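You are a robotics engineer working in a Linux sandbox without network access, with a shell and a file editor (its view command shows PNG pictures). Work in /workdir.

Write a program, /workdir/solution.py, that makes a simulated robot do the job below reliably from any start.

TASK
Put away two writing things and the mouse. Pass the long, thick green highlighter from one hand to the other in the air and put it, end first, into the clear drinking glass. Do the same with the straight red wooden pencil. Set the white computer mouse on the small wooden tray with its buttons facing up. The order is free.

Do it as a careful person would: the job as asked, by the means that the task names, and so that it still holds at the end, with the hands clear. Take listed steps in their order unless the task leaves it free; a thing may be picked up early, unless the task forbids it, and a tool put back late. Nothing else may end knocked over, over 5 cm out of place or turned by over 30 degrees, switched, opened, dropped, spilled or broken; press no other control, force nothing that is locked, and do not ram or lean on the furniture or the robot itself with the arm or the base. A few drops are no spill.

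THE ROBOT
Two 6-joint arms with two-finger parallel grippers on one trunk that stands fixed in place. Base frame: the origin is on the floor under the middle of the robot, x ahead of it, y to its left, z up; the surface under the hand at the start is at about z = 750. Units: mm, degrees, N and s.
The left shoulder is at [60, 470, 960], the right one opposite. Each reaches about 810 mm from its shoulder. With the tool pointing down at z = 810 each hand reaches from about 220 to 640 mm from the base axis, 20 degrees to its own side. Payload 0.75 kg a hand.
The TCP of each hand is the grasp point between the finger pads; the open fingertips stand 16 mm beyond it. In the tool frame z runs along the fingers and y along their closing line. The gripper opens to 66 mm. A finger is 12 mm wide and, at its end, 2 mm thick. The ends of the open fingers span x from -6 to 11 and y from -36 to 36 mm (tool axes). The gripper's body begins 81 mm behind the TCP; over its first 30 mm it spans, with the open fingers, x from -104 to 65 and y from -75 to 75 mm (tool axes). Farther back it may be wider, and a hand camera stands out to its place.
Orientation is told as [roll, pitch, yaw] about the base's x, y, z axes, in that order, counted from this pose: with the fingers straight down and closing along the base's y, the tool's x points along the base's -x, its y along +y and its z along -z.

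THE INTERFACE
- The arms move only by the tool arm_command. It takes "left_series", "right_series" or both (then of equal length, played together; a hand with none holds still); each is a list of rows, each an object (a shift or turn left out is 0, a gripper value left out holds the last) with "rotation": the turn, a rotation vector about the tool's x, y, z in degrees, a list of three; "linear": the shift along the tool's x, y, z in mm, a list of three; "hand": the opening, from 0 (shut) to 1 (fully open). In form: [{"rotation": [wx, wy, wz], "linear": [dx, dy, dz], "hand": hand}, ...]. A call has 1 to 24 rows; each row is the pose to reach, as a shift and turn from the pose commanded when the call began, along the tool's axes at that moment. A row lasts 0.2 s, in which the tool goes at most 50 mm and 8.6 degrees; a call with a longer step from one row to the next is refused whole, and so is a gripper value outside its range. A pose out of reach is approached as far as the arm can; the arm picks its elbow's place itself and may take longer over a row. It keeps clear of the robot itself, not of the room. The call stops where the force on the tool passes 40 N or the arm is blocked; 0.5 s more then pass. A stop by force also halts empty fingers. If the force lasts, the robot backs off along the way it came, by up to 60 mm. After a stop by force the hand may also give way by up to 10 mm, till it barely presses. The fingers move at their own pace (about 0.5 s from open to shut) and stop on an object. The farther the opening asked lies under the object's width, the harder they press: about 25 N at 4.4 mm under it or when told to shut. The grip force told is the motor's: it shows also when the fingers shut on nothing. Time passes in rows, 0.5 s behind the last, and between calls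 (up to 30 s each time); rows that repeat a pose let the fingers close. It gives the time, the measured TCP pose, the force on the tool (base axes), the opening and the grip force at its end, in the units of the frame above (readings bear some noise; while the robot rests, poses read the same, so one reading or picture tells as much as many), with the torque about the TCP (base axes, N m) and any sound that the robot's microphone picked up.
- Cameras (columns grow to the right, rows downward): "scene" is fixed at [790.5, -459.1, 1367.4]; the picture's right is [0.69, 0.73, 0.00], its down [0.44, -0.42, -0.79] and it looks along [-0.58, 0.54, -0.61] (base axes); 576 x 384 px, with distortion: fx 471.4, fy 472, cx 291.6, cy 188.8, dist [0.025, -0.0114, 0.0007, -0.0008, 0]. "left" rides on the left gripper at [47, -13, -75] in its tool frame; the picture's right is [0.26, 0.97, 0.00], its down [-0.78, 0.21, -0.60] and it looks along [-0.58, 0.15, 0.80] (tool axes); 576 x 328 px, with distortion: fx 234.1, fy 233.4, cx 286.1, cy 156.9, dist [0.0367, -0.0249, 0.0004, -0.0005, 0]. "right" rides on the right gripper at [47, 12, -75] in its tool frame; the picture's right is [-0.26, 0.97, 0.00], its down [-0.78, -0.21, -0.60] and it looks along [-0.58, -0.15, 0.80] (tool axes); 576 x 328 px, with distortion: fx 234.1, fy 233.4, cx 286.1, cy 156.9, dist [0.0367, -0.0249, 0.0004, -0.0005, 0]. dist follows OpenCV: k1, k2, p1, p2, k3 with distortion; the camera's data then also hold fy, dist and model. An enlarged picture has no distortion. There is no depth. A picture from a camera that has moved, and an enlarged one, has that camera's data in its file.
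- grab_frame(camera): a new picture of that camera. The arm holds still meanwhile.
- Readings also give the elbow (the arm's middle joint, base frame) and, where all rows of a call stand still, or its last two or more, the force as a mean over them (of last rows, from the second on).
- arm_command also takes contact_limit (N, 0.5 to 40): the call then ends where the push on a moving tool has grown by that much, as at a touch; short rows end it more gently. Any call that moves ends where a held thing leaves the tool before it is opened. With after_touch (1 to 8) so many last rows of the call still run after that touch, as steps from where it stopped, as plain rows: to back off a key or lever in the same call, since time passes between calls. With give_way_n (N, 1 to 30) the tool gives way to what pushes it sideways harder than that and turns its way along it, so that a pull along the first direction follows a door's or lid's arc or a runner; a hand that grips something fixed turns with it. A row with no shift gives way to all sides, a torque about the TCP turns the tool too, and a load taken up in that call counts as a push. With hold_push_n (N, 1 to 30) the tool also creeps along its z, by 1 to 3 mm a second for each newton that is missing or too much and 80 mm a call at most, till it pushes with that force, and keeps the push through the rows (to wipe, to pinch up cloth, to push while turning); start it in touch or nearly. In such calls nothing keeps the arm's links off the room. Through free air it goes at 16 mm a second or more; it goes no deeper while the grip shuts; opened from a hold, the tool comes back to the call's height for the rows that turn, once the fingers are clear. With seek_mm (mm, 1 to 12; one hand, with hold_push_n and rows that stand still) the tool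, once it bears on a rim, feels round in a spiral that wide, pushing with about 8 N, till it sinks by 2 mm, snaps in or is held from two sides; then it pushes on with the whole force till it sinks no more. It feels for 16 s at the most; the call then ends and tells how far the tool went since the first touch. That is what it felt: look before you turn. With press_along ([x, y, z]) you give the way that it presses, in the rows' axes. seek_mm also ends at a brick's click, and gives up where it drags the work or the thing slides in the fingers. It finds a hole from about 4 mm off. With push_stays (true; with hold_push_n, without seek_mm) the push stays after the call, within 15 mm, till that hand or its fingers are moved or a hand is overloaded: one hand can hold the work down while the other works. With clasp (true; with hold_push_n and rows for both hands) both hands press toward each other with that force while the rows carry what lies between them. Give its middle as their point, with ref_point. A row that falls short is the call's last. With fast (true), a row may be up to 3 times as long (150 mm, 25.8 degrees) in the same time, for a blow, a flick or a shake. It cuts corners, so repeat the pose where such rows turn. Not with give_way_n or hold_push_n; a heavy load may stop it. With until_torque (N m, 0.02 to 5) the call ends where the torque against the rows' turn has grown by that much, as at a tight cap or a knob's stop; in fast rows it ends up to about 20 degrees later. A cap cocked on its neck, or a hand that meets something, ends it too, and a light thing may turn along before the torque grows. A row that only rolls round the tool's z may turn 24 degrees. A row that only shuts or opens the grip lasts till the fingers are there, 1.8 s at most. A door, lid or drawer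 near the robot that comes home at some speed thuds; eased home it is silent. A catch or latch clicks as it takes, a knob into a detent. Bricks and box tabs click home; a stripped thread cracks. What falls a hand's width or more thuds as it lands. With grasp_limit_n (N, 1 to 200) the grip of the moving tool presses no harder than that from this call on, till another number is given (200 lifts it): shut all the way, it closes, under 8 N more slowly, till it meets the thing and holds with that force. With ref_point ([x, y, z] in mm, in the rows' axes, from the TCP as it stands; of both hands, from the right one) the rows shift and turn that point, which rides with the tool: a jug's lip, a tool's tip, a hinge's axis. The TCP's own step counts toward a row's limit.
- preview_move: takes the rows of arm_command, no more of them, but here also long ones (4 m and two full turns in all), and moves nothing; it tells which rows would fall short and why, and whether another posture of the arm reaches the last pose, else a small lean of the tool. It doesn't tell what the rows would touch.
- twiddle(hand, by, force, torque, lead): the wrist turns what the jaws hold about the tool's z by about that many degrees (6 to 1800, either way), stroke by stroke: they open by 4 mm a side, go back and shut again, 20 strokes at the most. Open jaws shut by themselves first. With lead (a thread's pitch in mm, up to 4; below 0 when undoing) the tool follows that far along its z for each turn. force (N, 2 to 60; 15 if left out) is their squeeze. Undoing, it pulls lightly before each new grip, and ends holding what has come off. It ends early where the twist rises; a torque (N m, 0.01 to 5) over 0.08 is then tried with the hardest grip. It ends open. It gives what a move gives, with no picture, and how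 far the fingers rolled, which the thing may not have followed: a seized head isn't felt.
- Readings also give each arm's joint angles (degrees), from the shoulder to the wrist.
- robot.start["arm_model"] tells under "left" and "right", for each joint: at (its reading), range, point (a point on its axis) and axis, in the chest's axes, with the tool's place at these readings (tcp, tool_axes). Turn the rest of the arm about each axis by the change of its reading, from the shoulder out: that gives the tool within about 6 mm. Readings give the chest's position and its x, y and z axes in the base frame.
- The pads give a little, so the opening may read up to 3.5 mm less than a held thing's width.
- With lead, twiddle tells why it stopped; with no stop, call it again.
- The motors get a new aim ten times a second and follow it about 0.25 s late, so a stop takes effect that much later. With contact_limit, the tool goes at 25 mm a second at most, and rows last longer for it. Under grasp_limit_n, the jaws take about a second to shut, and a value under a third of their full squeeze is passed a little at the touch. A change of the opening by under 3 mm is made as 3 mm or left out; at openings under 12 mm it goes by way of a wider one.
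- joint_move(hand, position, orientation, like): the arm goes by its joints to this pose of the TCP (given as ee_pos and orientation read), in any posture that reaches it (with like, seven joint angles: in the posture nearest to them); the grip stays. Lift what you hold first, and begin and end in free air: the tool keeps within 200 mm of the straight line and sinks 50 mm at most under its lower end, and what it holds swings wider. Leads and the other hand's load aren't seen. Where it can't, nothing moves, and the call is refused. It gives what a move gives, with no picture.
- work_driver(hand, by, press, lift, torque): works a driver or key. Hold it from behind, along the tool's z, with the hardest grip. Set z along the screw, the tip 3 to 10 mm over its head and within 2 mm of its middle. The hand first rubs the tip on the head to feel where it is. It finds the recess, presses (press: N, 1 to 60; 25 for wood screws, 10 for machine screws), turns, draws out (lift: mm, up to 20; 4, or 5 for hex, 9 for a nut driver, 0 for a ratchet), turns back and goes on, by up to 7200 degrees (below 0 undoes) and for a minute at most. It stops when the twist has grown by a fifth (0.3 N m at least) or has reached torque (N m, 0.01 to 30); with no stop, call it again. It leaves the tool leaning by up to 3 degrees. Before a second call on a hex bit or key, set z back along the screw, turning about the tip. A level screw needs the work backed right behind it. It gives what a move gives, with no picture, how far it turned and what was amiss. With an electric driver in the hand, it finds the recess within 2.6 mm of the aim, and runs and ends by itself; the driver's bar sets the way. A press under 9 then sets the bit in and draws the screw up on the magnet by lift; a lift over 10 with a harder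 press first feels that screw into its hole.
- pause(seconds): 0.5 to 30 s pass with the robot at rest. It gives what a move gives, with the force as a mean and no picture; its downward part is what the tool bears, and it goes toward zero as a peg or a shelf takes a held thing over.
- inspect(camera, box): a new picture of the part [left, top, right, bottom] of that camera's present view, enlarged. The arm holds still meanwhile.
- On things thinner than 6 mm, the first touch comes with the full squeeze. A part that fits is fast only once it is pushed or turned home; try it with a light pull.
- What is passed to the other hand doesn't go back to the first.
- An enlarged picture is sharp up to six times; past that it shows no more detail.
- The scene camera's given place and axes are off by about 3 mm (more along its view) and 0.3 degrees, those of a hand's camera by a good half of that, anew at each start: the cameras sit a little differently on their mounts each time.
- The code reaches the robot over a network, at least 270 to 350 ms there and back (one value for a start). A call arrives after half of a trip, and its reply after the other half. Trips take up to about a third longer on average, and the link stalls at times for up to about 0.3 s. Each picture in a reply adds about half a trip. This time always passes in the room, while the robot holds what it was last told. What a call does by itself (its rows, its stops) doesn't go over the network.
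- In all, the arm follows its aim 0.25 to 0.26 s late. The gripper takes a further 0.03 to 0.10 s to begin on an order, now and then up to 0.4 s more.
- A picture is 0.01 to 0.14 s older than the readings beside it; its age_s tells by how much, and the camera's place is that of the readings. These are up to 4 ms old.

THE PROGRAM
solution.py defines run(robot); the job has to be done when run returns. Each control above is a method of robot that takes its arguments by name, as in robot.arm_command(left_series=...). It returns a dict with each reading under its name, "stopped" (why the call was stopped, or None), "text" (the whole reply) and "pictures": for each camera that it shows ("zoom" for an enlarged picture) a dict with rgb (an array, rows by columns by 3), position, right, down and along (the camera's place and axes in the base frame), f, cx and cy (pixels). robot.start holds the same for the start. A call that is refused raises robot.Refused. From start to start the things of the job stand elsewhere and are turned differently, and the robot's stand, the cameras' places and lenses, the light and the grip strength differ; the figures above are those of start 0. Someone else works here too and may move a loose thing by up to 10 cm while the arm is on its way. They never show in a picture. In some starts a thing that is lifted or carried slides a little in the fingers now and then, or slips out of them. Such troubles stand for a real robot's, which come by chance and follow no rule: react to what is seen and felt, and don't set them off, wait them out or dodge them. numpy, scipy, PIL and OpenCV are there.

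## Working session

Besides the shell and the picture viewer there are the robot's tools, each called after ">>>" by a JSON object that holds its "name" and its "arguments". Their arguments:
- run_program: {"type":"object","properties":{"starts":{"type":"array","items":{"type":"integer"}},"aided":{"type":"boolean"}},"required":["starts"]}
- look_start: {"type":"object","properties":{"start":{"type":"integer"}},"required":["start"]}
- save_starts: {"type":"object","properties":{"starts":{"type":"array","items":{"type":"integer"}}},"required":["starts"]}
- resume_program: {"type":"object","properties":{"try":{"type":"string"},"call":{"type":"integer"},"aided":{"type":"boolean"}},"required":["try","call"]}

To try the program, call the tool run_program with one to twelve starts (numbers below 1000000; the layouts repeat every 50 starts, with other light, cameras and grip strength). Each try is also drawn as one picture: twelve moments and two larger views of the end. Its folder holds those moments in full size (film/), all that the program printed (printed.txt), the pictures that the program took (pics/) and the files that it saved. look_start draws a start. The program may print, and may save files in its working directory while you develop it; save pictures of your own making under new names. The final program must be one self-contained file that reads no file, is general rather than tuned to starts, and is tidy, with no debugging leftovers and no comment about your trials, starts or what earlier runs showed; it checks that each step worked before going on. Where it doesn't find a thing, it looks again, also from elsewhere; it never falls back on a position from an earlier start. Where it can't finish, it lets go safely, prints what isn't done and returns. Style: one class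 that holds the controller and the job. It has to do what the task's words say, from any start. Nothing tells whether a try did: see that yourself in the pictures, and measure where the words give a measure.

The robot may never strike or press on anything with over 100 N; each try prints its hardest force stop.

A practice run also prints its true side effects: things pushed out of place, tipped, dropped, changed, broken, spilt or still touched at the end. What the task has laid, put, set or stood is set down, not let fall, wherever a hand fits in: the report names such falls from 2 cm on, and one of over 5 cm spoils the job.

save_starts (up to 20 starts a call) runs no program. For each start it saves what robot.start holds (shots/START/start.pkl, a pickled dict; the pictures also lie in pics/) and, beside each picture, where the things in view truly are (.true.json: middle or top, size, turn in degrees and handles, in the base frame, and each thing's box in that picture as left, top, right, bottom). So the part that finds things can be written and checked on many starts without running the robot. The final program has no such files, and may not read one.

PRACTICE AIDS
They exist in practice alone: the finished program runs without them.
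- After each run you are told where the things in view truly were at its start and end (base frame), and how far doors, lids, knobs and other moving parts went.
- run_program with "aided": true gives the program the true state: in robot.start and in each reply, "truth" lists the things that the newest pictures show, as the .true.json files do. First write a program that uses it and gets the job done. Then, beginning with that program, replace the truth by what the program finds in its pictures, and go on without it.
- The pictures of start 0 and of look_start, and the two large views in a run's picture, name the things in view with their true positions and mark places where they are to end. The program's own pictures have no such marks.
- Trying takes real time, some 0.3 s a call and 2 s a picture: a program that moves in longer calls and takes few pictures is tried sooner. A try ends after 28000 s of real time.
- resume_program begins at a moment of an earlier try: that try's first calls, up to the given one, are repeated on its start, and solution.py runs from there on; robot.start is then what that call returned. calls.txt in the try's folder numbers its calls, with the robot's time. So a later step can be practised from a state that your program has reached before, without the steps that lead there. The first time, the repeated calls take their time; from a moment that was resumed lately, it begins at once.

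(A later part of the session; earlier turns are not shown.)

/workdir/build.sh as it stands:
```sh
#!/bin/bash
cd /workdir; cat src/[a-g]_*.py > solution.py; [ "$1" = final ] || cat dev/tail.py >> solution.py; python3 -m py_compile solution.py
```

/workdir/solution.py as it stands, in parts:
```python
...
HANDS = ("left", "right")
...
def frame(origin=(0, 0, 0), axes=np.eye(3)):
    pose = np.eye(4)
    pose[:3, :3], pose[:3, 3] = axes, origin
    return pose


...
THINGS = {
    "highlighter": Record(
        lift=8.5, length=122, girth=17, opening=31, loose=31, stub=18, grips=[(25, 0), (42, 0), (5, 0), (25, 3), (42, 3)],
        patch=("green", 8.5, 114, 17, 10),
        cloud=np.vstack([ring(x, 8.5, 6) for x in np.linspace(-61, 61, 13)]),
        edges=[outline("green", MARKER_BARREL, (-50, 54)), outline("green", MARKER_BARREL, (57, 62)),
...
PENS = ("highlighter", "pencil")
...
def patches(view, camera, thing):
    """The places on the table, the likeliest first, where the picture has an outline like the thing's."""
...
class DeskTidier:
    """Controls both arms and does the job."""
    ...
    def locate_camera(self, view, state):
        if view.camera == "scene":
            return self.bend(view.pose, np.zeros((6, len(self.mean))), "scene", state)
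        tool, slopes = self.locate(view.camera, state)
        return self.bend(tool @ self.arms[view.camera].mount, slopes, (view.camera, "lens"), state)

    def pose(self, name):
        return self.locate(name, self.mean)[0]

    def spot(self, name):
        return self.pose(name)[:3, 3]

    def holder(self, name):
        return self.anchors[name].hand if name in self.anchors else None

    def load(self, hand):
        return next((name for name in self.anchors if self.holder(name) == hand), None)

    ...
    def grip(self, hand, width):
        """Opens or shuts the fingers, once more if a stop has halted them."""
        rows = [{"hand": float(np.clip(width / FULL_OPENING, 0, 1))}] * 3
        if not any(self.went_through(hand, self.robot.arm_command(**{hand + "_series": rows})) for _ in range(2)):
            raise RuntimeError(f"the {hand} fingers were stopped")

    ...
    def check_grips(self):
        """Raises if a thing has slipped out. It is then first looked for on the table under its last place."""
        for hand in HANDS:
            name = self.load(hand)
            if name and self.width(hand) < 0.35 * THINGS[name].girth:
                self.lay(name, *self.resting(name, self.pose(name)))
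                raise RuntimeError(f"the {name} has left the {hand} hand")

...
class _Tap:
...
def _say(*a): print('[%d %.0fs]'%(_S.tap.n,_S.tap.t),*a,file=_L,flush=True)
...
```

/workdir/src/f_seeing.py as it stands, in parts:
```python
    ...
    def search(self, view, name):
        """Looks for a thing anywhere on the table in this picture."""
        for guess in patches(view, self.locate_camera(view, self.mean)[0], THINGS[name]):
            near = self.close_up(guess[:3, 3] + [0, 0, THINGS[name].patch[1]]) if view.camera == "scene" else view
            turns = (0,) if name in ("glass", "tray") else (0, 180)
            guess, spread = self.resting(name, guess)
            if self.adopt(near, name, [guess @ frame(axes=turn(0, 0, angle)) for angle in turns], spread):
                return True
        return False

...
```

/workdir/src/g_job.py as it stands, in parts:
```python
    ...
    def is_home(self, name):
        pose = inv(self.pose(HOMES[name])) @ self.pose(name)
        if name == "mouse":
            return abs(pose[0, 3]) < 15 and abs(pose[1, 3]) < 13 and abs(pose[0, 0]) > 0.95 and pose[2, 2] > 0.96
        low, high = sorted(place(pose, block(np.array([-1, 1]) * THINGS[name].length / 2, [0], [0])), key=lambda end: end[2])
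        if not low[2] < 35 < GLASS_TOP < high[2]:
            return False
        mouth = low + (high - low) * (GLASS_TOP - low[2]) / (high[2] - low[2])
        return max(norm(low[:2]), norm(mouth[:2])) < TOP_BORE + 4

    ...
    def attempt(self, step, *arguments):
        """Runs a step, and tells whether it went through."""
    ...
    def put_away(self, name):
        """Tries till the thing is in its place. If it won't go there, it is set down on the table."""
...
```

```bash
cd /workdir; python3 - <<'E'
import re
p='src/g_job.py'; s=open(p).read()
s=s.replace("return abs(pose[0, 3]) < 15 and abs(pose[1, 3]) < 13 and abs(pose[0, 0]) > 0.95 and pose[2, 2] > 0.96",
"return norm(pose[:2, 3]) < 10 and abs(pose[0, 0]) > 0.985 and pose[2, 2] > 0.98")
open(p,'w').write(s)
p='src/f_seeing.py'; s=open(p).read()
old="""        for guess in patches(view, self.locate_camera(view, self.mean)[0], THINGS[name]):
"""
new="""        guesses = patches(view, self.locate_camera(view, self.mean)[0], THINGS[name])
        if name == "mouse" and "tray" in self.anchors:
            guesses += [self.pose("tray") @ frame((along, 0, 0)) for along in (0, 25, -25)]
        for guess in guesses:
"""
assert old in s
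s=s.replace(old,new)
open(p,'w').write(s)
E
cat > dev/drop_pen.py <<'E'

# deliberate drops of a pen at one of several stages
def run(robot):
    _S.tap=_Tap(robot); job=DeskTidier(_S.tap)
    rng=np.random.default_rng(int(abs(robot.start['left_ee_pos'][0])*10)+SEED)
    stages={n:rng.choice(STAGES) for n in PENS}
    def drop(name,why):
        hand=job.holder(name); stages[name]=None
        _say('NOTE drop',name,why,job.spot(name)); job.grip(hand,45); job.grip(hand,0); job.check_grips()
    verify=job.verify
    def v(names,cams):
        n=names[0]
        if n in PENS and job.holder(n):
            if stages[n]=='meet' and cams[-1]=='scene' and len(names)==1: drop(n,'meet')
            if stages[n]=='near' and len(cams)==2 and cams[1]==job.holder(n) and n not in job.takers: drop(n,'near')
            if stages[n]=='passed' and n in job.takers and len(names)==1 and len(cams)==2: drop(n,'passed')
            if stages[n]=='over' and len(names)==2: drop(n,'over')
        return verify(names,cams)
    job.verify=v
    follow=job.follow
    def f(hand,path):
        n=job.load(hand)
        if n in PENS and stages[n]=='way' and n in job.takers and len(path)>6:
            k=int(len(path)*rng.uniform(.3,.85)); follow(hand,path[:k]); drop(n,'way')
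        return follow(hand,path)
    job.follow=f
    try:
        job.attempt(job.prepare)
        for n in PENS: job.put_away(n)
        for h in HANDS: job.attempt(job.park,h)
        for n in sorted(job.done): job.attempt(job.check_home,n,'scene')
        print('done',job.done)
    except Exception:
        _say(traceback.format_exc()); print(traceback.format_exc()[-600:])
    pickle.dump(_S.tap.log,open('log.pkl','wb'))
SEED=0; STAGES=['meet','near','passed','way','way','over']
E
./build.sh; cat dev/drop_pen.py >> solution.py; python3 -m py_compile solution.py; grep -n "^ATTEMPTS" solution.py
```

```text
214:ATTEMPTS = 7    # for each thing
```

>>> {"name": "run_program", "arguments": {"starts": [18,26,28,29,0,2,3,4], "aided": true}}

```text
start 18: the program ran to its end; ended at 452 s after 213 calls; force stops 0; side effects: none; picture: runs/019_start18/film.png
truly, at the start (base frame, mm): highlighter middle [471.0, 235.0, 758.0], turned 74.0 degrees; drinking glass middle [413.0, -153.0, 796.0], turned -5.0 degrees; pencil middle [309.0, 104.0, 754.0], turned -141.0 degrees; computer mouse middle [314.0, -151.0, 761.0], turned 167.0 degrees; wooden tray middle [360.0, -276.0, 756.0], turned -11.0 degrees; cassette middle [565.0, 150.0, 756.0], turned -87.0 degrees; menu mouse button middle [294.0, -180.0, 761.0], slid to -0.0 (shut 0.0, open 1.0); main mouse button middle [320.0, -186.0, 761.0], slid to -0.0 (shut 0.0, open 1.0); patch lead plug middle [531.0, 257.0, 755.0], turned -11.0 degrees; recorder stop key middle [605.0, 276.0, 806.0], slid to -0.0 (shut 0.0, open 3.0); recorder forward key middle [605.0, 303.0, 806.0], slid to -0.0 (shut 0.0, open 3.0); recorder rewind key middle [605.0, 330.0, 806.0], slid to -0.0 (shut 0.0,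 open 3.0); recorder play key middle [605.0, 357.0, 806.0], slid to -0.0 (shut 0.0, open 3.0); patch lead middle [543.0, 379.0, 753.0]; microphone plug middle [676.0, 175.0, 756.0], turned -90.0 degrees; recorder record key middle [605.0, 384.0, 806.0], slid to -0.0 (shut 0.0, open 3.0)
truly, at the end (base frame, mm): highlighter middle [405.0, -140.0, 819.0], turned 123.0 degrees; drinking glass middle [413.0, -153.0, 796.0], turned -5.0 degrees; pencil middle [390.0, -141.0, 833.0], turned 125.0 degrees; computer mouse middle [314.0, -151.0, 761.0], turned 167.0 degrees; wooden tray middle [360.0, -276.0, 756.0], turned -11.0 degrees; main mouse button middle [320.0, -186.0, 761.0], slid to -0.0 (shut 0.0, open 1.0); scroll wheel middle [308.0, -178.0, 763.0], turned to -0.0 degrees (shut 0.0, open 360.0); menu mouse button middle [294.0, -180.0, 761.0], slid to -0.0 (shut 0.0, open 1.0); sponge middle [590.0, -250.0, 766.0]; patch lead middle [543.0, 379.0, 753.0]
truly, parts that move: menu mouse button slides from 0 (shut) to 1 (open) mm: -0 at the start, -0 to -0 on the way, -0 at the end; main mouse button slides from 0 (shut) to 1 (open) mm: -0 at the start, -0 to -0 on the way, -0 at the end; recorder stop key slides from 0 (shut) to 3 (open) mm: -0 at the start, -0 to -0 on the way, -0 at the end; recorder forward key slides from 0 (shut) to 3 (open) mm: -0 at the start, -0 to -0 on the way, -0 at the end; recorder rewind key slides from 0 (shut) to 3 (open) mm: -0 at the start, -0 to -0 on the way, -0 at the end; recorder play key slides from 0 (shut) to 3 (open) mm: -0 at the start, -0 to -0 on the way, -0 at the end; recorder record key slides from 0 (shut) to 3 (open) mm: -0 at the start, -0 to -0 on the way, -0 at the end; scroll wheel turns from 0 (shut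) to 360 (open) degrees: -0 at the start, -0 to -0 on the way, -0 at the end
the highlighter has left the right hand
the pencil has left the right hand
the right hand can't get there in a straight line
the right hand can't get there in a straight line
done {'highlighter', 'pencil'}

start 26: the program ran to its end; ended at 416 s after 198 calls; force stops 0; side effects: none; picture: runs/019_start26/film.png
truly, at the start (base frame, mm): highlighter middle [465.0, 179.0, 758.0], turned -30.0 degrees; drinking glass middle [515.0, -126.0, 796.0], turned -132.0 degrees; pencil middle [421.0, 31.0, 754.0], turned -35.0 degrees; computer mouse middle [377.0, -134.0, 761.0], turned 85.0 degrees; wooden tray middle [415.0, -277.0, 756.0], turned 57.0 degrees; scroll wheel middle [349.0, -131.0, 763.0], turned to -0.0 degrees (shut 0.0, open 360.0); main mouse button middle [343.0, -144.0, 761.0], slid to -0.0 (shut 0.0, open 1.0); menu mouse button middle [346.0, -118.0, 761.0], slid to -0.0 (shut 0.0, open 1.0); patch lead plug middle [581.0, 207.0, 755.0], turned -11.0 degrees; cassette middle [615.0, 100.0, 756.0], turned -87.0 degrees; recorder stop key middle [655.0, 226.0, 806.0], slid to -0.0 (shut 0.0, open 3.0); recorder forward key middle [655.0, 253.0, 806.0], slid to -0.0 (shut 0.0, open 3.0); recorder rewind key middle [655.0, 280.0, 806.0], slid to -0.0 (shut 0.0, open 3.0); recorder play key middle [655.0, 307.0, 806.0], slid to -0.0 (shut 0.0, open 3.0); patch lead middle [593.0, 329.0, 753.0]; sponge middle [640.0, -300.0, 766.0]
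truly, at the end (base frame, mm): highlighter middle [506.0, -137.0, 817.0], turned 176.0 degrees; drinking glass middle [515.0, -126.0, 796.0], turned -132.0 degrees; pencil middle [336.0, 0.0, 753.0], turned 0.0 degrees; computer mouse middle [377.0, -134.0, 761.0], turned 85.0 degrees; wooden tray middle [415.0, -277.0, 756.0], turned 57.0 degrees
truly, parts that move: scroll wheel turns from 0 (shut) to 360 (open) degrees: -0 at the start, -0 to -0 on the way, -0 at the end; main mouse button slides from 0 (shut) to 1 (open) mm: -0 at the start, -0 to -0 on the way, -0 at the end; menu mouse button slides from 0 (shut) to 1 (open) mm: -0 at the start, -0 to -0 on the way, -0 at the end; recorder stop key slides from 0 (shut) to 3 (open) mm: -0 at the start, -0 to -0 on the way, -0 at the end; recorder forward key slides from 0 (shut) to 3 (open) mm: -0 at the start, -0 to -0 on the way, -0 at the end; recorder rewind key slides from 0 (shut) to 3 (open) mm: -0 at the start, -0 to -0 on the way, -0 at the end; recorder play key slides from 0 (shut) to 3 (open) mm: -0 at the start, -0 to -0 on the way, -0 at the end; recorder record key slides from 0 (shut) to 3 (open) mm: -0 at the start, -0 to -0 on the way, -0 at the end
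the highlighter has left the right hand
the pencil has left the right hand
the right hand has no clear way
the right hand has no clear way
the right hand has no clear way
the right hand has no clear way
the right hand has no clear way
the right hand has no clear way
done {'highlighter'}

start 28: the program ran to its end; ended at 550 s after 252 calls; force stops 0; side effects: none; picture: runs/019_start28/film.png
truly, at the start (base frame, mm): highlighter middle [435.0, 89.0, 758.0], turned -124.0 degrees; drinking glass middle [486.0, -246.0, 796.0], turned 92.0 degrees; pencil middle [300.0, 252.0, 754.0], turned -52.0 degrees; computer mouse middle [351.0, -67.0, 761.0], turned -28.0 degrees; wooden tray middle [308.0, -215.0, 756.0], turned 29.0 degrees; main mouse button middle [354.0, -32.0, 761.0], slid to -0.0 (shut 0.0, open 1.0); scroll wheel middle [364.0, -42.0, 763.0], turned to -0.0 degrees (shut 0.0, open 360.0); menu mouse button middle [378.0, -44.0, 761.0], slid to -0.0 (shut 0.0, open 1.0); cassette middle [565.0, 150.0, 756.0], turned -87.0 degrees; sponge middle [590.0, -250.0, 766.0]; patch lead plug middle [531.0, 257.0, 755.0], turned -11.0 degrees; recorder stop key middle [605.0, 276.0, 806.0], slid to -0.0 (shut 0.0, open 3.0); recorder forward key middle [605.0, 303.0, 806.0], slid to -0.0 (shut 0.0, open 3.0); microphone plug middle [676.0, 175.0, 756.0], turned -90.0 degrees; rechargeable battery middle [700.0, 50.0, 757.0], turned -90.0 degrees; rechargeable battery middle [700.0, 20.0, 757.0], turned -90.0 degrees
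truly, at the end (base frame, mm): highlighter middle [485.0, -230.0, 820.0], turned 91.0 degrees; drinking glass middle [486.0, -246.0, 796.0], turned 92.0 degrees; pencil middle [464.0, -256.0, 832.0], turned -173.0 degrees; computer mouse middle [351.0, -67.0, 761.0], turned -28.0 degrees; wooden tray middle [308.0, -215.0, 756.0], turned 29.0 degrees; sponge middle [590.0, -250.0, 766.0]; menu mouse button middle [378.0, -44.0, 761.0], slid to -0.0 (shut 0.0, open 1.0); scroll wheel middle [364.0, -42.0, 763.0], turned to -0.0 degrees (shut 0.0, open 360.0); main mouse button middle [354.0, -32.0, 761.0], slid to -0.0 (shut 0.0, open 1.0); notebook cover middle [700.0, -470.0, 762.0], turned to -0.0 degrees (shut 0.0, open 178.0); notebook middle [700.0, -470.0, 755.0], turned 94.0 degrees; patch lead middle [543.0, 379.0, 753.0]; rechargeable battery middle [700.0, -40.0, 757.0], turned -90.0 degrees
truly, parts that move: main mouse button slides from 0 (shut) to 1 (open) mm: -0 at the start, -0 to -0 on the way, -0 at the end; scroll wheel turns from 0 (shut) to 360 (open) degrees: -0 at the start, -0 to -0 on the way, -0 at the end; menu mouse button slides from 0 (shut) to 1 (open) mm: -0 at the start, -0 to -0 on the way, -0 at the end; recorder stop key slides from 0 (shut) to 3 (open) mm: -0 at the start, -0 to -0 on the way, -0 at the end; recorder forward key slides from 0 (shut) to 3 (open) mm: -0 at the start, -0 to -0 on the way, -0 at the end; recorder lid turns from 0 (shut) to 95 (open) degrees: -0 at the start, -0 to -0 on the way, -0 at the end; recorder rewind key slides from 0 (shut) to 3 (open) mm: -0 at the start, -0 to -0 on the way, -0 at the end; recorder play key slides from 0 (shut) to 3 (open) mm: -0 at the start, -0 to -0 on the way, -0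 at the end
the highlighter has left the left hand
the highlighter has left the right hand
the pencil has left the right hand
the pencil is not seen at the glass
the right hand can't get there in a straight line
the right hand can't get there in a straight line
done {'pencil', 'highlighter'}

start 29: the program ran to its end; ended at 1265 s after 552 calls; force stops 0; side effects: highlighter on the floor; picture: runs/019_start29/film.png
truly, at the start (base frame, mm): highlighter middle [535.0, 99.0, 758.0], turned -15.0 degrees; drinking glass middle [510.0, 6.0, 796.0], turned -63.0 degrees; pencil middle [401.0, 178.0, 754.0], turned -130.0 degrees; computer mouse middle [356.0, 29.0, 761.0], turned 73.0 degrees; wooden tray middle [438.0, -207.0, 756.0], turned -103.0 degrees; main mouse button middle [321.0, 26.0, 761.0], slid to -0.0 (shut 0.0, open 1.0); scroll wheel middle [329.0, 37.0, 763.0], turned to -0.0 degrees (shut 0.0, open 360.0); menu mouse button middle [329.0, 51.0, 761.0], slid to -0.0 (shut 0.0, open 1.0); sponge middle [640.0, -200.0, 766.0]
truly, at the end (base frame, mm): highlighter middle [287.0, -10.0, 8.0], turned 130.0 degrees; drinking glass middle [510.0, 6.0, 796.0], turned -63.0 degrees; pencil middle [494.0, 23.0, 831.0], turned 136.0 degrees; computer mouse middle [356.0, 29.0, 761.0], turned 73.0 degrees; wooden tray middle [438.0, -207.0, 756.0], turned -103.0 degrees
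truly, parts that move: main mouse button slides from 0 (shut) to 1 (open) mm: -0 at the start, -0 to -0 on the way, -0 at the end; scroll wheel turns from 0 (shut) to 360 (open) degrees: -0 at the start, -0 to -0 on the way, -0 at the end; menu mouse button slides from 0 (shut) to 1 (open) mm: -0 at the start, -0 to -0 on the way, -0 at the end; recorder record key slides from 0 (shut) to 3 (open) mm: -0 at the start, -0 to -0 on the way, -0 at the end; recorder stop key slides from 0 (shut) to 3 (open) mm: -0 at the start, -0 to -0 on the way, -0 at the end; recorder forward key slides from 0 (shut) to 3 (open) mm: -0 at the start, -0 to -0 on the way, -0 at the end; recorder rewind key slides from 0 (shut) to 3 (open) mm: -0 at the start, -0 to -0 on the way, -0 at the end; recorder play key slides from 0 (shut) to 3 (open) mm: -0 at the start, -0 to -0 on the way, -0 at the end
the highlighter has left the left hand
the highlighter is nowhere to be seen
the highlighter is nowhere to be seen
the highlighter is nowhere to be seen
the highlighter is nowhere to be seen
the highlighter is nowhere to be seen
the highlighter is nowhere to be seen
the pencil has left the right hand
done {'pencil'}

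start 0: the program ran to its end; ended at 1687 s after 740 calls; force stops 0; side effects: none; picture: runs/019_start0/film.png
truly, at the start (base frame, mm): highlighter middle [488.0, 143.0, 758.0], turned -95.0 degrees; drinking glass middle [486.0, 5.0, 796.0], turned -67.0 degrees; pencil middle [346.0, 182.0, 754.0], turned 11.0 degrees; computer mouse middle [313.0, 28.0, 761.0], turned 44.0 degrees; wooden tray middle [390.0, -161.0, 756.0], turned 4.0 degrees; menu mouse button middle [300.0, 61.0, 761.0], slid to -0.0 (shut 0.0, open 1.0); scroll wheel middle [293.0, 48.0, 763.0], turned to -0.0 degrees (shut 0.0, open 360.0); main mouse button middle [281.0, 42.0, 761.0], slid to -0.0 (shut 0.0, open 1.0); cassette middle [565.0, 200.0, 756.0], turned -87.0 degrees; patch lead plug middle [531.0, 307.0, 755.0], turned -11.0 degrees; recorder stop key middle [605.0, 326.0, 806.0], slid to -0.0 (shut 0.0, open 3.0); recorder forward key middle [605.0, 353.0, 806.0], slid to -0.0 (shut 0.0, open 3.0); recorder rewind key middle [605.0, 380.0, 806.0], slid to -0.0 (shut 0.0, open 3.0); recorder play key middle [605.0, 407.0, 806.0], slid to -0.0 (shut 0.0, open 3.0)
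truly, at the end (base frame, mm): highlighter middle [472.0, 7.0, 819.0], turned -180.0 degrees; drinking glass middle [486.0, 5.0, 796.0], turned -67.0 degrees; computer mouse middle [313.0, 28.0, 761.0], turned 44.0 degrees; wooden tray middle [390.0, -161.0, 756.0], turned 4.0 degrees; patch lead middle [543.0, 429.0, 753.0]; recorder record key middle [605.0, 434.0, 806.0], slid to -0.0 (shut 0.0, open 3.0); patch lead plug middle [547.0, 548.0, 755.0], turned -171.0 degrees; recorder play key middle [605.0, 407.0, 806.0], slid to -0.0 (shut 0.0, open 3.0); recorder rewind key middle [605.0, 380.0, 806.0], slid to -0.0 (shut 0.0, open 3.0); recorder forward key middle [605.0, 353.0, 806.0], slid to -0.0 (shut 0.0, open 3.0); patch lead plug middle [531.0, 307.0, 755.0], turned -11.0 degrees; recorder stop key middle [605.0, 326.0, 806.0], slid to -0.0 (shut 0.0, open 3.0)
truly, parts that move: menu mouse button slides from 0 (shut) to 1 (open) mm: -0 at the start, -0 to -0 on the way, -0 at the end; scroll wheel turns from 0 (shut) to 360 (open) degrees: -0 at the start, -0 to -0 on the way, -0 at the end; main mouse button slides from 0 (shut) to 1 (open) mm: -0 at the start, -0 to -0 on the way, -0 at the end; recorder stop key slides from 0 (shut) to 3 (open) mm: -0 at the start, -0 to -0 on the way, -0 at the end; recorder forward key slides from 0 (shut) to 3 (open) mm: -0 at the start, -0 to -0 on the way, -0 at the end; recorder rewind key slides from 0 (shut) to 3 (open) mm: -0 at the start, -0 to -0 on the way, -0 at the end; recorder play key slides from 0 (shut) to 3 (open) mm: -0 at the start, -0 to -0 on the way, -0 at the end; recorder record key slides from 0 (shut) to 3 (open) mm: -0 at the start, -0 to -0 on the way, -0 at the end
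the highlighter has left the left hand
the pencil has left the right hand
the pencil is nowhere to be seen
the pencil is nowhere to be seen
the pencil is nowhere to be seen
the pencil is nowhere to be seen
the pencil is nowhere to be seen
the pencil is nowhere to be seen
done {'highlighter'}

start 2: the program ran to its end; ended at 499 s after 244 calls; force stops 0; side effects: none; picture: runs/019_start2/film.png
truly, at the start (base frame, mm): highlighter middle [402.0, 285.0, 758.0], turned 62.0 degrees; drinking glass middle [498.0, -43.0, 796.0], turned 159.0 degrees; pencil middle [331.0, 182.0, 754.0], turned -4.0 degrees; computer mouse middle [455.0, 87.0, 761.0], turned 85.0 degrees; wooden tray middle [341.0, -195.0, 756.0], turned -131.0 degrees; main mouse button middle [421.0, 77.0, 761.0], slid to -0.0 (shut 0.0, open 1.0); scroll wheel middle [427.0, 90.0, 763.0], turned to -0.0 degrees (shut 0.0, open 360.0); menu mouse button middle [424.0, 103.0, 761.0], slid to -0.0 (shut 0.0, open 1.0); sponge middle [590.0, -200.0, 766.0]; cassette middle [565.0, 200.0, 756.0], turned -87.0 degrees; patch lead plug middle [531.0, 307.0, 755.0], turned -11.0 degrees; recorder stop key middle [605.0, 326.0, 806.0], slid to -0.0 (shut 0.0, open 3.0); recorder forward key middle [605.0, 353.0, 806.0], slid to -0.0 (shut 0.0, open 3.0); rechargeable battery middle [700.0, 10.0, 757.0], turned -90.0 degrees; recorder rewind key middle [605.0, 380.0, 806.0], slid to -0.0 (shut 0.0, open 3.0)
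truly, at the end (base frame, mm): highlighter middle [506.0, -52.0, 817.0], turned -92.0 degrees; drinking glass middle [498.0, -43.0, 796.0], turned 159.0 degrees; pencil middle [490.0, -71.0, 837.0], turned -104.0 degrees; computer mouse middle [455.0, 87.0, 761.0], turned 85.0 degrees; wooden tray middle [341.0, -195.0, 756.0], turned -131.0 degrees; patch lead middle [543.0, 429.0, 753.0]
truly, parts that move: main mouse button slides from 0 (shut) to 1 (open) mm: -0 at the start, -0 to -0 on the way, -0 at the end; scroll wheel turns from 0 (shut) to 360 (open) degrees: -0 at the start, -0 to -0 on the way, -0 at the end; menu mouse button slides from 0 (shut) to 1 (open) mm: -0 at the start, -0 to -0 on the way, -0 at the end; recorder stop key slides from 0 (shut) to 3 (open) mm: -0 at the start, -0 to -0 on the way, -0 at the end; recorder forward key slides from 0 (shut) to 3 (open) mm: -0 at the start, -0 to -0 on the way, -0 at the end; recorder rewind key slides from 0 (shut) to 3 (open) mm: -0 at the start, -0 to -0 on the way, -0 at the end; recorder record key slides from 0 (shut) to 3 (open) mm: -0 at the start, -0 to -0 on the way, -0 at the end; recorder play key slides from 0 (shut) to 3 (open) mm: -0 at the start, -0 to -0 on the way, -0 at the end
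the highlighter has left the left hand
the pencil has left the right hand
done {'pencil', 'highlighter'}

start 3: the program ran to its end; ended at 586 s after 284 calls; force stops 0; side effects: none; picture: runs/019_start3/film.png
truly, at the start (base frame, mm): highlighter middle [529.0, 159.0, 758.0], turned -67.0 degrees; drinking glass middle [566.0, -43.0, 796.0], turned -140.0 degrees; pencil middle [437.0, 98.0, 754.0], turned 114.0 degrees; computer mouse middle [369.0, -75.0, 761.0], turned 12.0 degrees; wooden tray middle [424.0, -246.0, 756.0], turned -162.0 degrees; scroll wheel middle [363.0, -48.0, 763.0], turned to -0.0 degrees (shut 0.0, open 360.0); main mouse button middle [349.0, -46.0, 761.0], slid to -0.0 (shut 0.0, open 1.0); menu mouse button middle [375.0, -40.0, 761.0], slid to -0.0 (shut 0.0, open 1.0); patch lead plug middle [581.0, 207.0, 755.0], turned -11.0 degrees; cassette middle [615.0, 100.0, 756.0], turned -87.0 degrees; recorder stop key middle [655.0, 226.0, 806.0], slid to -0.0 (shut 0.0, open 3.0); recorder forward key middle [655.0, 253.0, 806.0], slid to -0.0 (shut 0.0, open 3.0); recorder rewind key middle [655.0, 280.0, 806.0], slid to -0.0 (shut 0.0, open 3.0); recorder play key middle [655.0, 307.0, 806.0], slid to -0.0 (shut 0.0, open 3.0); patch lead middle [593.0, 329.0, 753.0]; sponge middle [640.0, -300.0, 766.0]
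truly, at the end (base frame, mm): highlighter middle [566.0, -58.0, 819.0], turned -95.0 degrees; drinking glass middle [566.0, -43.0, 796.0], turned -140.0 degrees; pencil middle [580.0, -24.0, 831.0], turned -147.0 degrees; computer mouse middle [369.0, -76.0, 761.0], turned 13.0 degrees; wooden tray middle [424.0, -246.0, 756.0], turned -162.0 degrees
truly, parts that move: scroll wheel turns from 0 (shut) to 360 (open) degrees: -0 at the start, -0 to -0 on the way, -0 at the end; main mouse button slides from 0 (shut) to 1 (open) mm: -0 at the start, -0 to -0 on the way, -0 at the end; menu mouse button slides from 0 (shut) to 1 (open) mm: -0 at the start, -0 to -0 on the way, -0 at the end; recorder stop key slides from 0 (shut) to 3 (open) mm: -0 at the start, -0 to -0 on the way, -0 at the end; recorder forward key slides from 0 (shut) to 3 (open) mm: -0 at the start, -0 to -0 on the way, -0 at the end; recorder rewind key slides from 0 (shut) to 3 (open) mm: -0 at the start, -0 to -0 on the way, -0 at the end; recorder play key slides from 0 (shut) to 3 (open) mm: -0 at the start, -0 to -0 on the way, -0 at the end; recorder record key slides from 0 (shut) to 3 (open) mm: -0 at the start, -0 to -0 on the way, -0 at the end
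the highlighter has left the left hand
the highlighter has left the left hand
the pencil has left the right hand
the pencil is not seen at the glass
done {'highlighter', 'pencil'}

start 4: the program ran to its end; ended at 411 s after 196 calls; force stops 0; side effects: none; picture: runs/019_start4/film.png
truly, at the start (base frame, mm): highlighter middle [468.0, 123.0, 758.0], turned 59.0 degrees; drinking glass middle [512.0, -99.0, 796.0], turned 110.0 degrees; pencil middle [408.0, 163.0, 754.0], turned -90.0 degrees; computer mouse middle [299.0, 16.0, 761.0], turned 68.0 degrees; wooden tray middle [329.0, -159.0, 756.0], turned -42.0 degrees; main mouse button middle [264.0, 16.0, 761.0], slid to -0.0 (shut 0.0, open 1.0); scroll wheel middle [273.0, 26.0, 763.0], turned to -0.0 degrees (shut 0.0, open 360.0); menu mouse button middle [274.0, 40.0, 761.0], slid to -0.0 (shut 0.0, open 1.0); sponge middle [590.0, -250.0, 766.0]; cassette middle [565.0, 150.0, 756.0], turned -87.0 degrees; patch lead plug middle [531.0, 257.0, 755.0], turned -11.0 degrees
truly, at the end (base frame, mm): highlighter middle [527.0, -106.0, 820.0], turned -29.0 degrees; drinking glass middle [512.0, -99.0, 796.0], turned 110.0 degrees; pencil middle [377.0, 3.0, 754.0], turned 89.0 degrees; computer mouse middle [299.0, 16.0, 761.0], turned 68.0 degrees; wooden tray middle [329.0, -159.0, 756.0], turned -42.0 degrees; patch lead plug middle [547.0, 498.0, 755.0], turned -171.0 degrees; patch lead middle [543.0, 379.0, 753.0]; recorder record key middle [605.0, 384.0, 806.0], slid to -0.0 (shut 0.0, open 3.0); recorder play key middle [605.0, 357.0, 806.0], slid to -0.0 (shut 0.0, open 3.0); recorder rewind key middle [605.0, 330.0, 806.0], slid to -0.0 (shut 0.0,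 open 3.0); recorder forward key middle [605.0, 303.0, 806.0], slid to -0.0 (shut 0.0, open 3.0); patch lead plug middle [531.0, 257.0, 755.0], turned -11.0 degrees
truly, parts that move: main mouse button slides from 0 (shut) to 1 (open) mm: -0 at the start, -0 to -0 on the way, -0 at the end; scroll wheel turns from 0 (shut) to 360 (open) degrees: -0 at the start, -0 to -0 on the way, -0 at the end; menu mouse button slides from 0 (shut) to 1 (open) mm: -0 at the start, -0 to -0 on the way, -0 at the end; recorder record key slides from 0 (shut) to 3 (open) mm: -0 at the start, -0 to -0 on the way, -0 at the end; recorder play key slides from 0 (shut) to 3 (open) mm: -0 at the start, -0 to -0 on the way, -0 at the end; recorder rewind key slides from 0 (shut) to 3 (open) mm: -0 at the start, -0 to -0 on the way, -0 at the end; recorder forward key slides from 0 (shut) to 3 (open) mm: -0 at the start, -0 to -0 on the way, -0 at the end; recorder stop key slides from 0 (shut) to 3 (open) mm: -0 at the start, -0 to -0 on the way, -0 at the end
the highlighter has left the right hand
the pencil has left the right hand
the right hand has no clear way
the right hand has no clear way
the right hand has no clear way
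the right hand has no clear way
the right hand has no clear way
the right hand has no clear way
done {'highlighter'}
```

```bash
cd /workdir; python3 dev/s.py 19 | cut -c1-200 | grep -v "adopt.*False" | head -120
```

```text
== 019_start0
[65 135s] NOTE drop highlighter meet [369.2  19.1 876.1]
[67 138s]   !! hand_over ['highlighter'] the highlighter has left the left hand
[184 379s] NOTE drop pencil way [318.3  28.7 949.2]
[186 383s]   !! travel ['right'] the pencil has left the right hand
[206 411s]   adopt pencil left True  [ 404. -202.  762.] sup 0.00 (array([ 398.2, -197.9,  758.9]), [1.0, 0.07, -0.0])
[213 428s]   adopt pencil left True  [ 404. -202.  762.] sup 0.00 (array([ 399.1, -198.2,  759.3]), [1.0, 0.1, 0.02])
[234 487s]   adopt pencil left True  [546. 374. 754.] sup 0.83 (array([546.3, 373.3, 754. ]), [-0.18, -0.98, -0.0])
[250 524s]   adopt pencil left True  [546. 374. 754.] sup 0.00 (array([546.5, 372.3, 754. ]), [-0.2, -0.98, -0.0])
[282 608s]   !! find ['pencil'] the pencil is nowhere to be seen
[317 681s]   adopt pencil left True  [546. 376. 754.] sup 0.82 (array([545.8, 373.1, 754. ]), [-0.2, -0.98, 0.0])
[334 720s]   adopt pencil left True  [546. 374. 754.] sup 0.00 (array([546.7, 371.8, 754. ]), [-0.21, -0.98, -0.0])
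[366 804s]   !! find ['pencil'] the pencil is nowhere to be seen
[401 877s]   adopt pencil left True  [546. 374. 754.] sup 0.82 (array([546. , 373.2, 754. ]), [-0.2, -0.98, 0.0])
[418 917s]   adopt pencil left True  [548. 374. 754.] sup 0.00 (array([547.3, 371.9, 754. ]), [-0.23, -0.97, -0.0])
[450 1001s]   !! find ['pencil'] the pencil is nowhere to be seen
[469 1027s]   adopt pencil left True  [ 408. -202.  762.] sup 0.00 (array([ 398.9, -198.5,  759. ]), [1.0, 0.07, -0.0])
[490 1087s]   adopt pencil left True  [546. 374. 754.] sup 0.82 (array([546.3, 373. , 754. ]), [-0.2, -0.98, 0.0])
[507 1127s]   adopt pencil left True  [546. 374. 754.] sup 0.00 (array([546.8, 372. , 754. ]), [-0.22, -0.98, -0.0])
[532 1195s]   adopt pencil left True  [538. 332. 754.] sup 0.49 (array([537.4, 329. , 754. ]), [0.21, 0.98, -0.0])
[544 1223s]   !! find ['pencil'] the pencil is nowhere to be seen
[545 1227s] slide right [ 482.8 -280.9 1051.3] miss [ 0.6 -2.7  4.7] [ 0.2 -0.7  0.4] q [24 19 64  0 94  3] w 65.8 F [-3.9, -1.7, -10.5] cpu 0.0
[561 1246s]   adopt pencil left True  [ 390. -204.  762.] sup 0.00 (array([ 382.3, -200.9,  757.7]), [1.0, 0.07, -0.01])
[568 1263s]   adopt pencil left True  [ 388. -204.  762.] sup 0.00 (array([ 382.1, -200.7,  758.3]), [1.0, 0.08, -0.01])
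[589 1323s]   adopt pencil left True  [546. 374. 754.] sup 0.82 (array([546.2, 373.1, 754. ]), [-0.19, -0.98, 0.0])
[606 1363s]   adopt pencil left True  [546. 374. 754.] sup 0.00 (array([546.8, 372.1, 754. ]), [-0.22, -0.98, -0.0])
[631 1431s]   adopt pencil left True  [538. 330. 754.] sup 0.78 (array([537.5, 328. , 754. ]), [0.21, 0.98, -0.0])
[643 1459s]   !! find ['pencil'] the pencil is nowhere to be seen
[662 1484s]   adopt pencil left True  [ 390. -204.  762.] sup 0.00 (array([ 382.1, -201.1,  757.9]), [1.0, 0.07, -0.02])
[683 1543s]   adopt pencil left True  [546. 374. 754.] sup 0.82 (array([546.1, 372.9, 754. ]), [-0.2, -0.98, 0.0])
[700 1582s]   adopt pencil left True  [546. 374. 754.] sup 0.00 (array([546.6, 372. , 754. ]), [-0.23, -0.97, -0.0])
[725 1650s]   adopt pencil left True  [538. 332. 754.] sup 0.79 (array([537.4, 328.9, 754. ]), [0.21, 0.98, -0.0])
[737 1678s]   !! find ['pencil'] the pencil is nowhere to be seen
== 019_start2
[110 202s] NOTE drop highlighter near [369.4 -32.  871.4]
[112 206s]   !! hand_over ['highlighter'] the highlighter has left the left hand
[232 467s] NOTE drop pencil over [ 487.3 -102.2  956.3]
[234 470s]   !! insert ['pencil'] the pencil has left the right hand
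== 019_start3
[65 134s] STOP stopped in row 9 (left hand): the held thing left the tool; the commanded pose is now the measured one
[65 134s]   !! send ['left'] the highlighter has left the left hand
[67 139s] slide left [463.2 131.6 877.1] miss [ 1.8 -3.  14.4] [-0.6 -1.3 -0.3] q [ 44  36  69 -12  69 -19] w 11.9 F [-0.3, -0.2, -8.9] cpu 0.0
[74 146s]   adopt highlighter scene True  [506.  152.  758.5] sup 0.99 (array([506.2, 154.1, 758.5]), [0.35, -0.94, -0.0])
[93 188s] NOTE drop highlighter meet [369.   22.4 871.8]
[95 192s]   !! hand_over ['highlighter'] the highlighter has left the left hand
[103 204s]   adopt highlighter scene True  [440.   40.  766.5] sup 0.99 (array([441.2,  46.7, 764.8]), [0.35, -0.93, -0.03])
[174 344s]   adopt pencil scene True  [406.  92. 754.] sup 1.00 (array([409.7,  88.4, 754. ]), [-0.67, 0.74, 0.0])
[194 387s] slid penc [0.2 0.6 3.3] -4 deg
[221 446s] NOTE drop pencil way [510.1 -80.1 944.5]
[223 449s]   !! travel ['right'] the pencil has left the right hand
[236 482s]   !! check_home ['pencil', 'scene'] the pencil is not seen at the glass
[239 482s]   adopt pencil scene True  [ 550. -208.  754.] sup 0.94 (array([ 550.4, -209. ,  754. ]), [-0.3, 0.95, 0.0])
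== 019_start4
[96 205s] NOTE drop highlighter over [472.7 -76.6 933.3]
[98 208s]   !! insert ['highlighter'] the highlighter has left the right hand
[155 328s] NOTE drop pencil way [330.2 -45.4 927.5]
[157 331s]   !! travel ['right'] the pencil has left the right hand
[164 341s]   adopt pencil scene True  [430. -44. 754.] sup 0.92 (array([426.4, -42.8, 754. ]), [1.0, -0.02, -0.0])
[182 374s]   !! travel ['right'] the right hand has no clear way
[183 374s]   !! travel ['right'] the right hand has no clear way
[184 374s]   !! travel ['right'] the right hand has no clear way
[185 374s]   !! travel ['right'] the right hand has no clear way
[186 374s]   !! travel ['right'] the right hand has no clear way
[187 374s]   !! travel ['right'] the right hand has no clear way
[193 403s] DONE set_aside ['pencil'] cpu 2
== 019_start18
[95 201s] NOTE drop highlighter over [ 387.6 -116.1  935. ]
[97 204s]   !! insert ['highlighter'] the highlighter has left the right hand
[98 207s] slide left [ 288.5   88.2 1063.4] miss [-4.2  1.1 -1.8] [0.5 0.2 0.3] q [ 59  -6 105   3  45  -8] w 65.7 F [6.4, -11.8, 0.8] cpu 0.0
[120 255s] slide left [325.6 117.8 763.5] miss [ 1.7 -2.6  4.1] [-0.8 -0.1 -0.3] q [ 53  35  98   0  46 -92] w 22.1 F [-9.6, 9.0, 7.7] cpu 0.0
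[151 311s] NOTE drop pencil passed [367.1  45.4 919. ]
[153 314s]   !! hand_over ['pencil'] the pencil has left the right hand
[197 409s]   !! slide ['right'] the right hand can't get there in a straight line
[198 412s]   !! slide ['right'] the right hand can't get there in a straight line
== 019_start26
[94 198s] NOTE drop highlighter over [ 476.9 -103.6  933.9]
[96 201s]   !! insert ['highlighter'] the highlighter has left the right hand
[157 326s] NOTE drop pencil way [431.8 -88.1 968. ]
[159 330s]   !! travel ['right'] the pencil has left the right hand
[167 340s]   adopt pencil scene True  [ 464. -126.  754.] sup 0.79 (array([ 462.8, -119.9,  754. ]), [0.3, -0.95, -0.0])
[185 380s]   !! travel ['right'] the right hand has no clear way
[186 380s]   !! travel ['right'] the right hand has no clear way
[187 380s]   !! travel ['right'] the right hand has no clear way
[188 380s]   !! travel ['right'] the right hand has no clear way
[189 380s]   !! travel ['right'] the right hand has no clear way
[190 380s]   !! travel ['right'] the right hand has no clear way
[195 408s] DONE set_aside ['pencil'] cpu 1
== 019_start28
[62 130s] STOP stopped in row 8 (left hand): the held thing left the tool; the commanded pose is now the measured one
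[62 130s]   !! send ['left'] the highlighter has left the left hand
[64 134s] slide left [452.1 106.6 858.9] miss [ 2.5 -2.5 14.2] [-1.6 -0.4  0.1] q [ 44  41  64  -3  73 -80] w 11.9 F [-1.9, 1.0, -9.4] cpu 0.0
[92 192s] slid high [0.2 0.4 2.4] -5 deg
[123 263s] NOTE drop highlighter over [ 490.2 -202.2  933.5]
[125 266s]   !! insert ['highlighter'] the highlighter has left the right hand
[189 406s] NOTE drop pencil over [ 480.  -301.4  958.4]
[191 410s]   !! insert ['pencil'] the pencil has left the right hand
[207 452s]   !! check_home ['pencil', 'scene'] the pencil is not seen at the glass
[210 452s]   adopt pencil scene True  [ 490. -356.  754.] sup 1.00 (array([ 494.7, -354.7,  754. ]), [-1.0, 0.02, 0.0])
[221 479s] slide right [ 473.7 -354.4  764.6] miss [1.7 1.6 4.1] [-0.4 -0.6  0.2] q [ 14  33 102   7  44   8] w 21.9 F [-20.7, -3.4, 12.4] cpu 0.0
[240 518s]   !! slide ['right'] the right hand can't get there in a straight line
[241 521s]   !! slide ['right'] the right hand can't get there in a straight line
== 019_start29
[65 133s] NOTE drop highlighter meet [369.   21.5 872.8]
[67 138s]   !! hand_over ['highlighter'] the highlighter has left the left hand
[140 309s]   !! find ['highlighter'] the highlighter is nowhere to be seen
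[141 314s] slide right [ 484.7 -282.1 1051. ] miss [ 1.4 -3.   4.1] [ 0.4 -0.4  0.5] q [23 20 64  0 94 -1] w 66.0 F [-4.8, -2.5, -9.9] cpu 0.0
[209 470s]   !! find ['highlighter'] the highlighter is nowhere to be seen
[210 475s] slide right [ 484.9 -282.5 1050.9] miss [ 1.2 -2.6  4.7] [ 0.4 -0.4  0.4] q [23 20 64  0 94 -1] w 66.0 F [-4.2, -3.0, -9.7] cpu 0.0
[278 630s]   !! find ['highlighter'] the highlighter is nowhere to be seen
[347 791s]   !! find ['highlighter'] the highlighter is nowhere to be seen
[416 952s]   !! find ['highlighter'] the highlighter is nowhere to be seen
[485 1112s]   !! find ['highlighter'] the highlighter is nowhere to be seen
[509 1162s] slid penc [0.3 0.  0.3] -4 deg
[541 1236s] NOTE drop pencil over [467.5  37.4 972.3]
[543 1240s]   !! insert ['pencil'] the pencil has left the right hand
```

```bash
cd /workdir; for s in 26 4; do echo == $s; sed -n '/NOTE drop pencil/,$p' runs/019_start$s/dbg.txt | cut -c1-200 | head -36; done
```

```text
== 26
[157 326s] NOTE drop pencil way [431.8 -88.1 968. ]
[158 328s] grip right 45 -> 45.4 0.1
[159 330s] grip right 0 -> 0.0 21.4
[159 330s]   !! travel ['right'] the pencil has left the right hand
[159 330s]   !! insert ['pencil'] the pencil has left the right hand
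[160 331s] grip right 12.0 -> 12.0 0.0
[161 334s] slide right [ 467.4 -153.  1060.4] miss [ 0.5 -2.4  1.7] [ 0.  -0.4  0.3] q [31 22 62 18 83 68] w 12.0 F [-2.9, 0.5, -9.1] cpu 0.0
[163 340s] travel right [ 300.  -470.1 1080.1] miss [-2.1 -1.3  0.6] [0.1 0.3 0. ] q [  0 -23 109   1  94  -1] w 12.0 F [11.2, 1.3, 5.7] cpu 0.1
[163 340s] DONE recover ['pencil'] cpu 0
[164 340s]   see scene sur 0 glas 0.95[-0.  0.  0.] high 0.81[ 0. -0. -0.] mous 0.94[-0.  -0.1 -0. ] penc 0.11 REJ tray 1.00[-0.  -0.1  0. ]
[164 340s] DONE find ['glass'] cpu 1
[165 340s]   see scene sur 4 glas 0.97[0. 0. 0.] high 0.82[ 0.  0. -0.] mous 0.88[-0. -0. -0.] penc 0.05 REJ tray 1.00[-0.  -0.1  0. ]
[167 340s]   adopt pencil scene True  [ 464. -126.  754.] sup 0.79 (array([ 462.8, -119.9,  754. ]), [0.3, -0.95, -0.0])
[167 340s] DONE find ['pencil'] cpu 1
[167 340s] DONE plan_grasp ['pencil'] cpu 1
[168 347s] grip right 66.0 -> 66.1 0.1
[170 357s] travel right [454.7 -93.9 813.2] miss [-0.5  2.4  0.7] [-0.3  0.2 -0.5] q [ 50  59  44 -17  89 124] w 66.1 F [-18.7, -20.6, 2.4] cpu 0.4
[171 357s]   see right sur 3 high 0.17 REJ mous 1.00[-0.5 -0.  -0.9] penc 1.00[-0.8  0.1 -0.7] tray 1.00[-0.3  0.  -0.5]
[172 359s] grip right 22 -> 22.4 0.2
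[175 365s] slide right [454.9 -94.3 790.2] miss [-0.3  0.7  1.1] [-0.1  0.2  0.1] q [ 50  60  45 -17  86 125] w 22.4 F [2.8, 1.5, -8.1] cpu 0.0
[176 365s]   see right sur 3 mous 1.00[-0.5  0.1 -0.5] penc 1.00[-0.7 -0.1 -0.4] tray 1.00[-0.5 -0.1 -0.5]
[179 372s] slide right [454.7 -94.4 773.2] miss [-0.6 -0.5 -0.2] [ 0.1  0.  -0. ] q [ 50  62  46 -17  84 125] w 22.4 F [-1.5, -1.2, -1.5] cpu 0.0
[180 372s]   see right sur 4 mous 1.00[-0.2  0.4 -0.5] penc 0.91[ 1.7  0.1 -1.1] tray 1.00[-0.1  0.3 -0.3]
[181 374s] slide right [454.  -92.4 765.7] miss [-0.5 -0.5  2.5] [ 0.  -0.1  0.2] q [ 50  63  45 -17  85 126] w 21.8 F [-20.9, -25.7, 8.1] cpu 0.0
[183 378s] grip right 0 -> 5.6 26.8
[183 378s]   attach pencil right [-21.2   0.   23.8] [-0.93, -0.0, 0.36]
[185 380s]   see right sur 1 mous 1.00[ 0.4 -0.1  0.1] penc 1.00[-0.7 -0.1 -0.6]
[185 380s]      held penc [-21.9  -0.1  23.3] ang 159.2 ('map-truth', array([ 1.9, -0.8,  1.2]))
[185 380s] DONE pick ['pencil', 'right'] cpu 2
[185 380s]   !! travel ['right'] the right hand has no clear way
[185 380s]   !! insert ['pencil'] the right hand has no clear way
[185 380s] DONE recover ['pencil'] cpu 0
[186 380s]   see scene sur 1 glas 0.79[-0.1 -0.2  0. ] high 0.00 REJ mous 0.89[0. 0. 0.] penc 0.63[ 0.  -1.2 -1. ] tray 1.00[ 0. -0. -0.]
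[186 380s]      held penc [-22.5  -0.4  24.4] ang 159.9 ('map-truth', array([ 1.9, -2. ,  0.2]))
[186 380s] DONE find ['glass'] cpu 1
[186 380s]   !! travel ['right'] the right hand has no clear way
== 4
[155 328s] NOTE drop pencil way [330.2 -45.4 927.5]
[156 330s] grip right 45 -> 45.1 0.1
[157 331s] grip right 0 -> 0.0 16.4
[157 331s]   !! travel ['right'] the pencil has left the right hand
[157 331s]   !! insert ['pencil'] the pencil has left the right hand
[158 333s] grip right 12.0 -> 12.0 0.1
[159 336s] slide right [ 407.   -91.1 1002.1] miss [ 1.3 -0.9  0.3] [ 0.3 -0.2 -0.1] q [30 27 75 50 78 -8] w 12.0 F [0.2, 2.8, -9.2] cpu 0.0
[160 341s] travel right [ 299.9 -470.  1080.1] miss [-0.7 -0.3 -1.3] [ 0.1  0.3 -0.2] q [ -1 -22 108   3  94  -2] w 12.0 F [13.2, 2.4, 4.6] cpu 0.1
[160 341s] DONE recover ['pencil'] cpu 0
[161 341s]   see scene sur 4 glas 1.00[-0.  -0.1  0. ] high 1.00[ 0.  -0.1  0. ] penc 0.69[0.1 6.2 0. ] tray 1.00[-0.  -0.1  0. ]
[161 341s] DONE find ['glass'] cpu 0
[162 341s]   see scene sur 2 glas 1.00[-0.  -0.2  0. ] mous 0.91[-0. -0. -0.] penc 0.15 REJ tray 1.00[ 0.  -0.1 -0. ]
[164 341s]   adopt pencil scene True  [430. -44. 754.] sup 0.92 (array([426.4, -42.8, 754. ]), [1.0, -0.02, -0.0])
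[164 341s] DONE find ['pencil'] cpu 1
[164 341s] DONE plan_grasp ['pencil'] cpu 1
[165 346s] grip right 66.0 -> 65.8 0.0
[167 353s] travel right [404.4 -42.3 811. ] miss [ 0.4  1.7 -0.5] [-0.1  0.3 -0.1] q [50 50 59  3 71 50] w 65.8 F [-14.7, -18.5, 0.1] cpu 0.1
[168 353s]   see right sur 2 high 1.00[-0.5  0.9 -0. ] penc 1.00[-0.5 -0.2 -0.3] tray 1.00[-0.6  0.5 -0.2]
[169 355s] grip right 22 -> 22.3 0.1
[171 358s] slide right [404.6 -42.9 788. ] miss [ 0.9  0.3 -0.1] [-0.1 -0.1 -0. ] q [50 52 60  3 68 50] w 22.3 F [15.4, 20.3, -5.0] cpu 0.0
[172 358s]   see right sur 0 penc 1.00[ 0.2  0.1 -0.3] tray 1.00[ 0.   0.  -0.3]
[176 366s] slide right [404.4 -42.7 771. ] miss [-0.2 -0.3 -0.5] [ 0.1 -0.  -0.2] q [50 53 61  3 66 50] w 22.3 F [8.2, 11.3, 0.2] cpu 0.0
[177 366s]   see right sur 1 penc 1.00[-0.   0.4 -0.1] tray 1.00[-0.   0.4 -0. ]
[178 369s] slide right [404.5 -42.6 763.5] miss [1.7 1.6 3.2] [-0.4 -0.2  0.6] q [50 54 60  3 65 51] w 23.2 F [-11.5, -13.9, 10.0] cpu 0.0
[180 372s] grip right 0 -> 5.5 20.9
[180 372s]   attach pencil right [-19.5   0.   13.7] [-1.0, 0.0, 0.01]
[182 374s]   see right sur 0 penc 1.00[ 0.5 -0.1 -0.6] tray 1.00[-0.2 -0.1 -0.1]
[182 374s]      held penc [-19.   -0.1  13.1] ang 179.1 ('map-truth', array([-1.6, -3. ,  0.3]))
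[182 374s] DONE pick ['pencil', 'right'] cpu 1
[182 374s]   !! travel ['right'] the right hand has no clear way
[182 374s]   !! insert ['pencil'] the right hand has no clear way
[182 374s] DONE recover ['pencil'] cpu 0
[183 374s]   see scene sur 1 glas 1.00[-0.3  0.2  0. ] high 1.00[-0.  0.  0.] penc 0.96[-0.   0.7  0.3] tray 1.00[-0.1 -0.1 -0. ]
[183 374s]      held penc [-19.    0.3  13. ] ang 179.5 ('map-truth', array([-1.6, -3.3,  0.6]))
[183 374s] DONE find ['glass'] cpu 0
[183 374s]   !! travel ['right'] the right hand has no clear way
```

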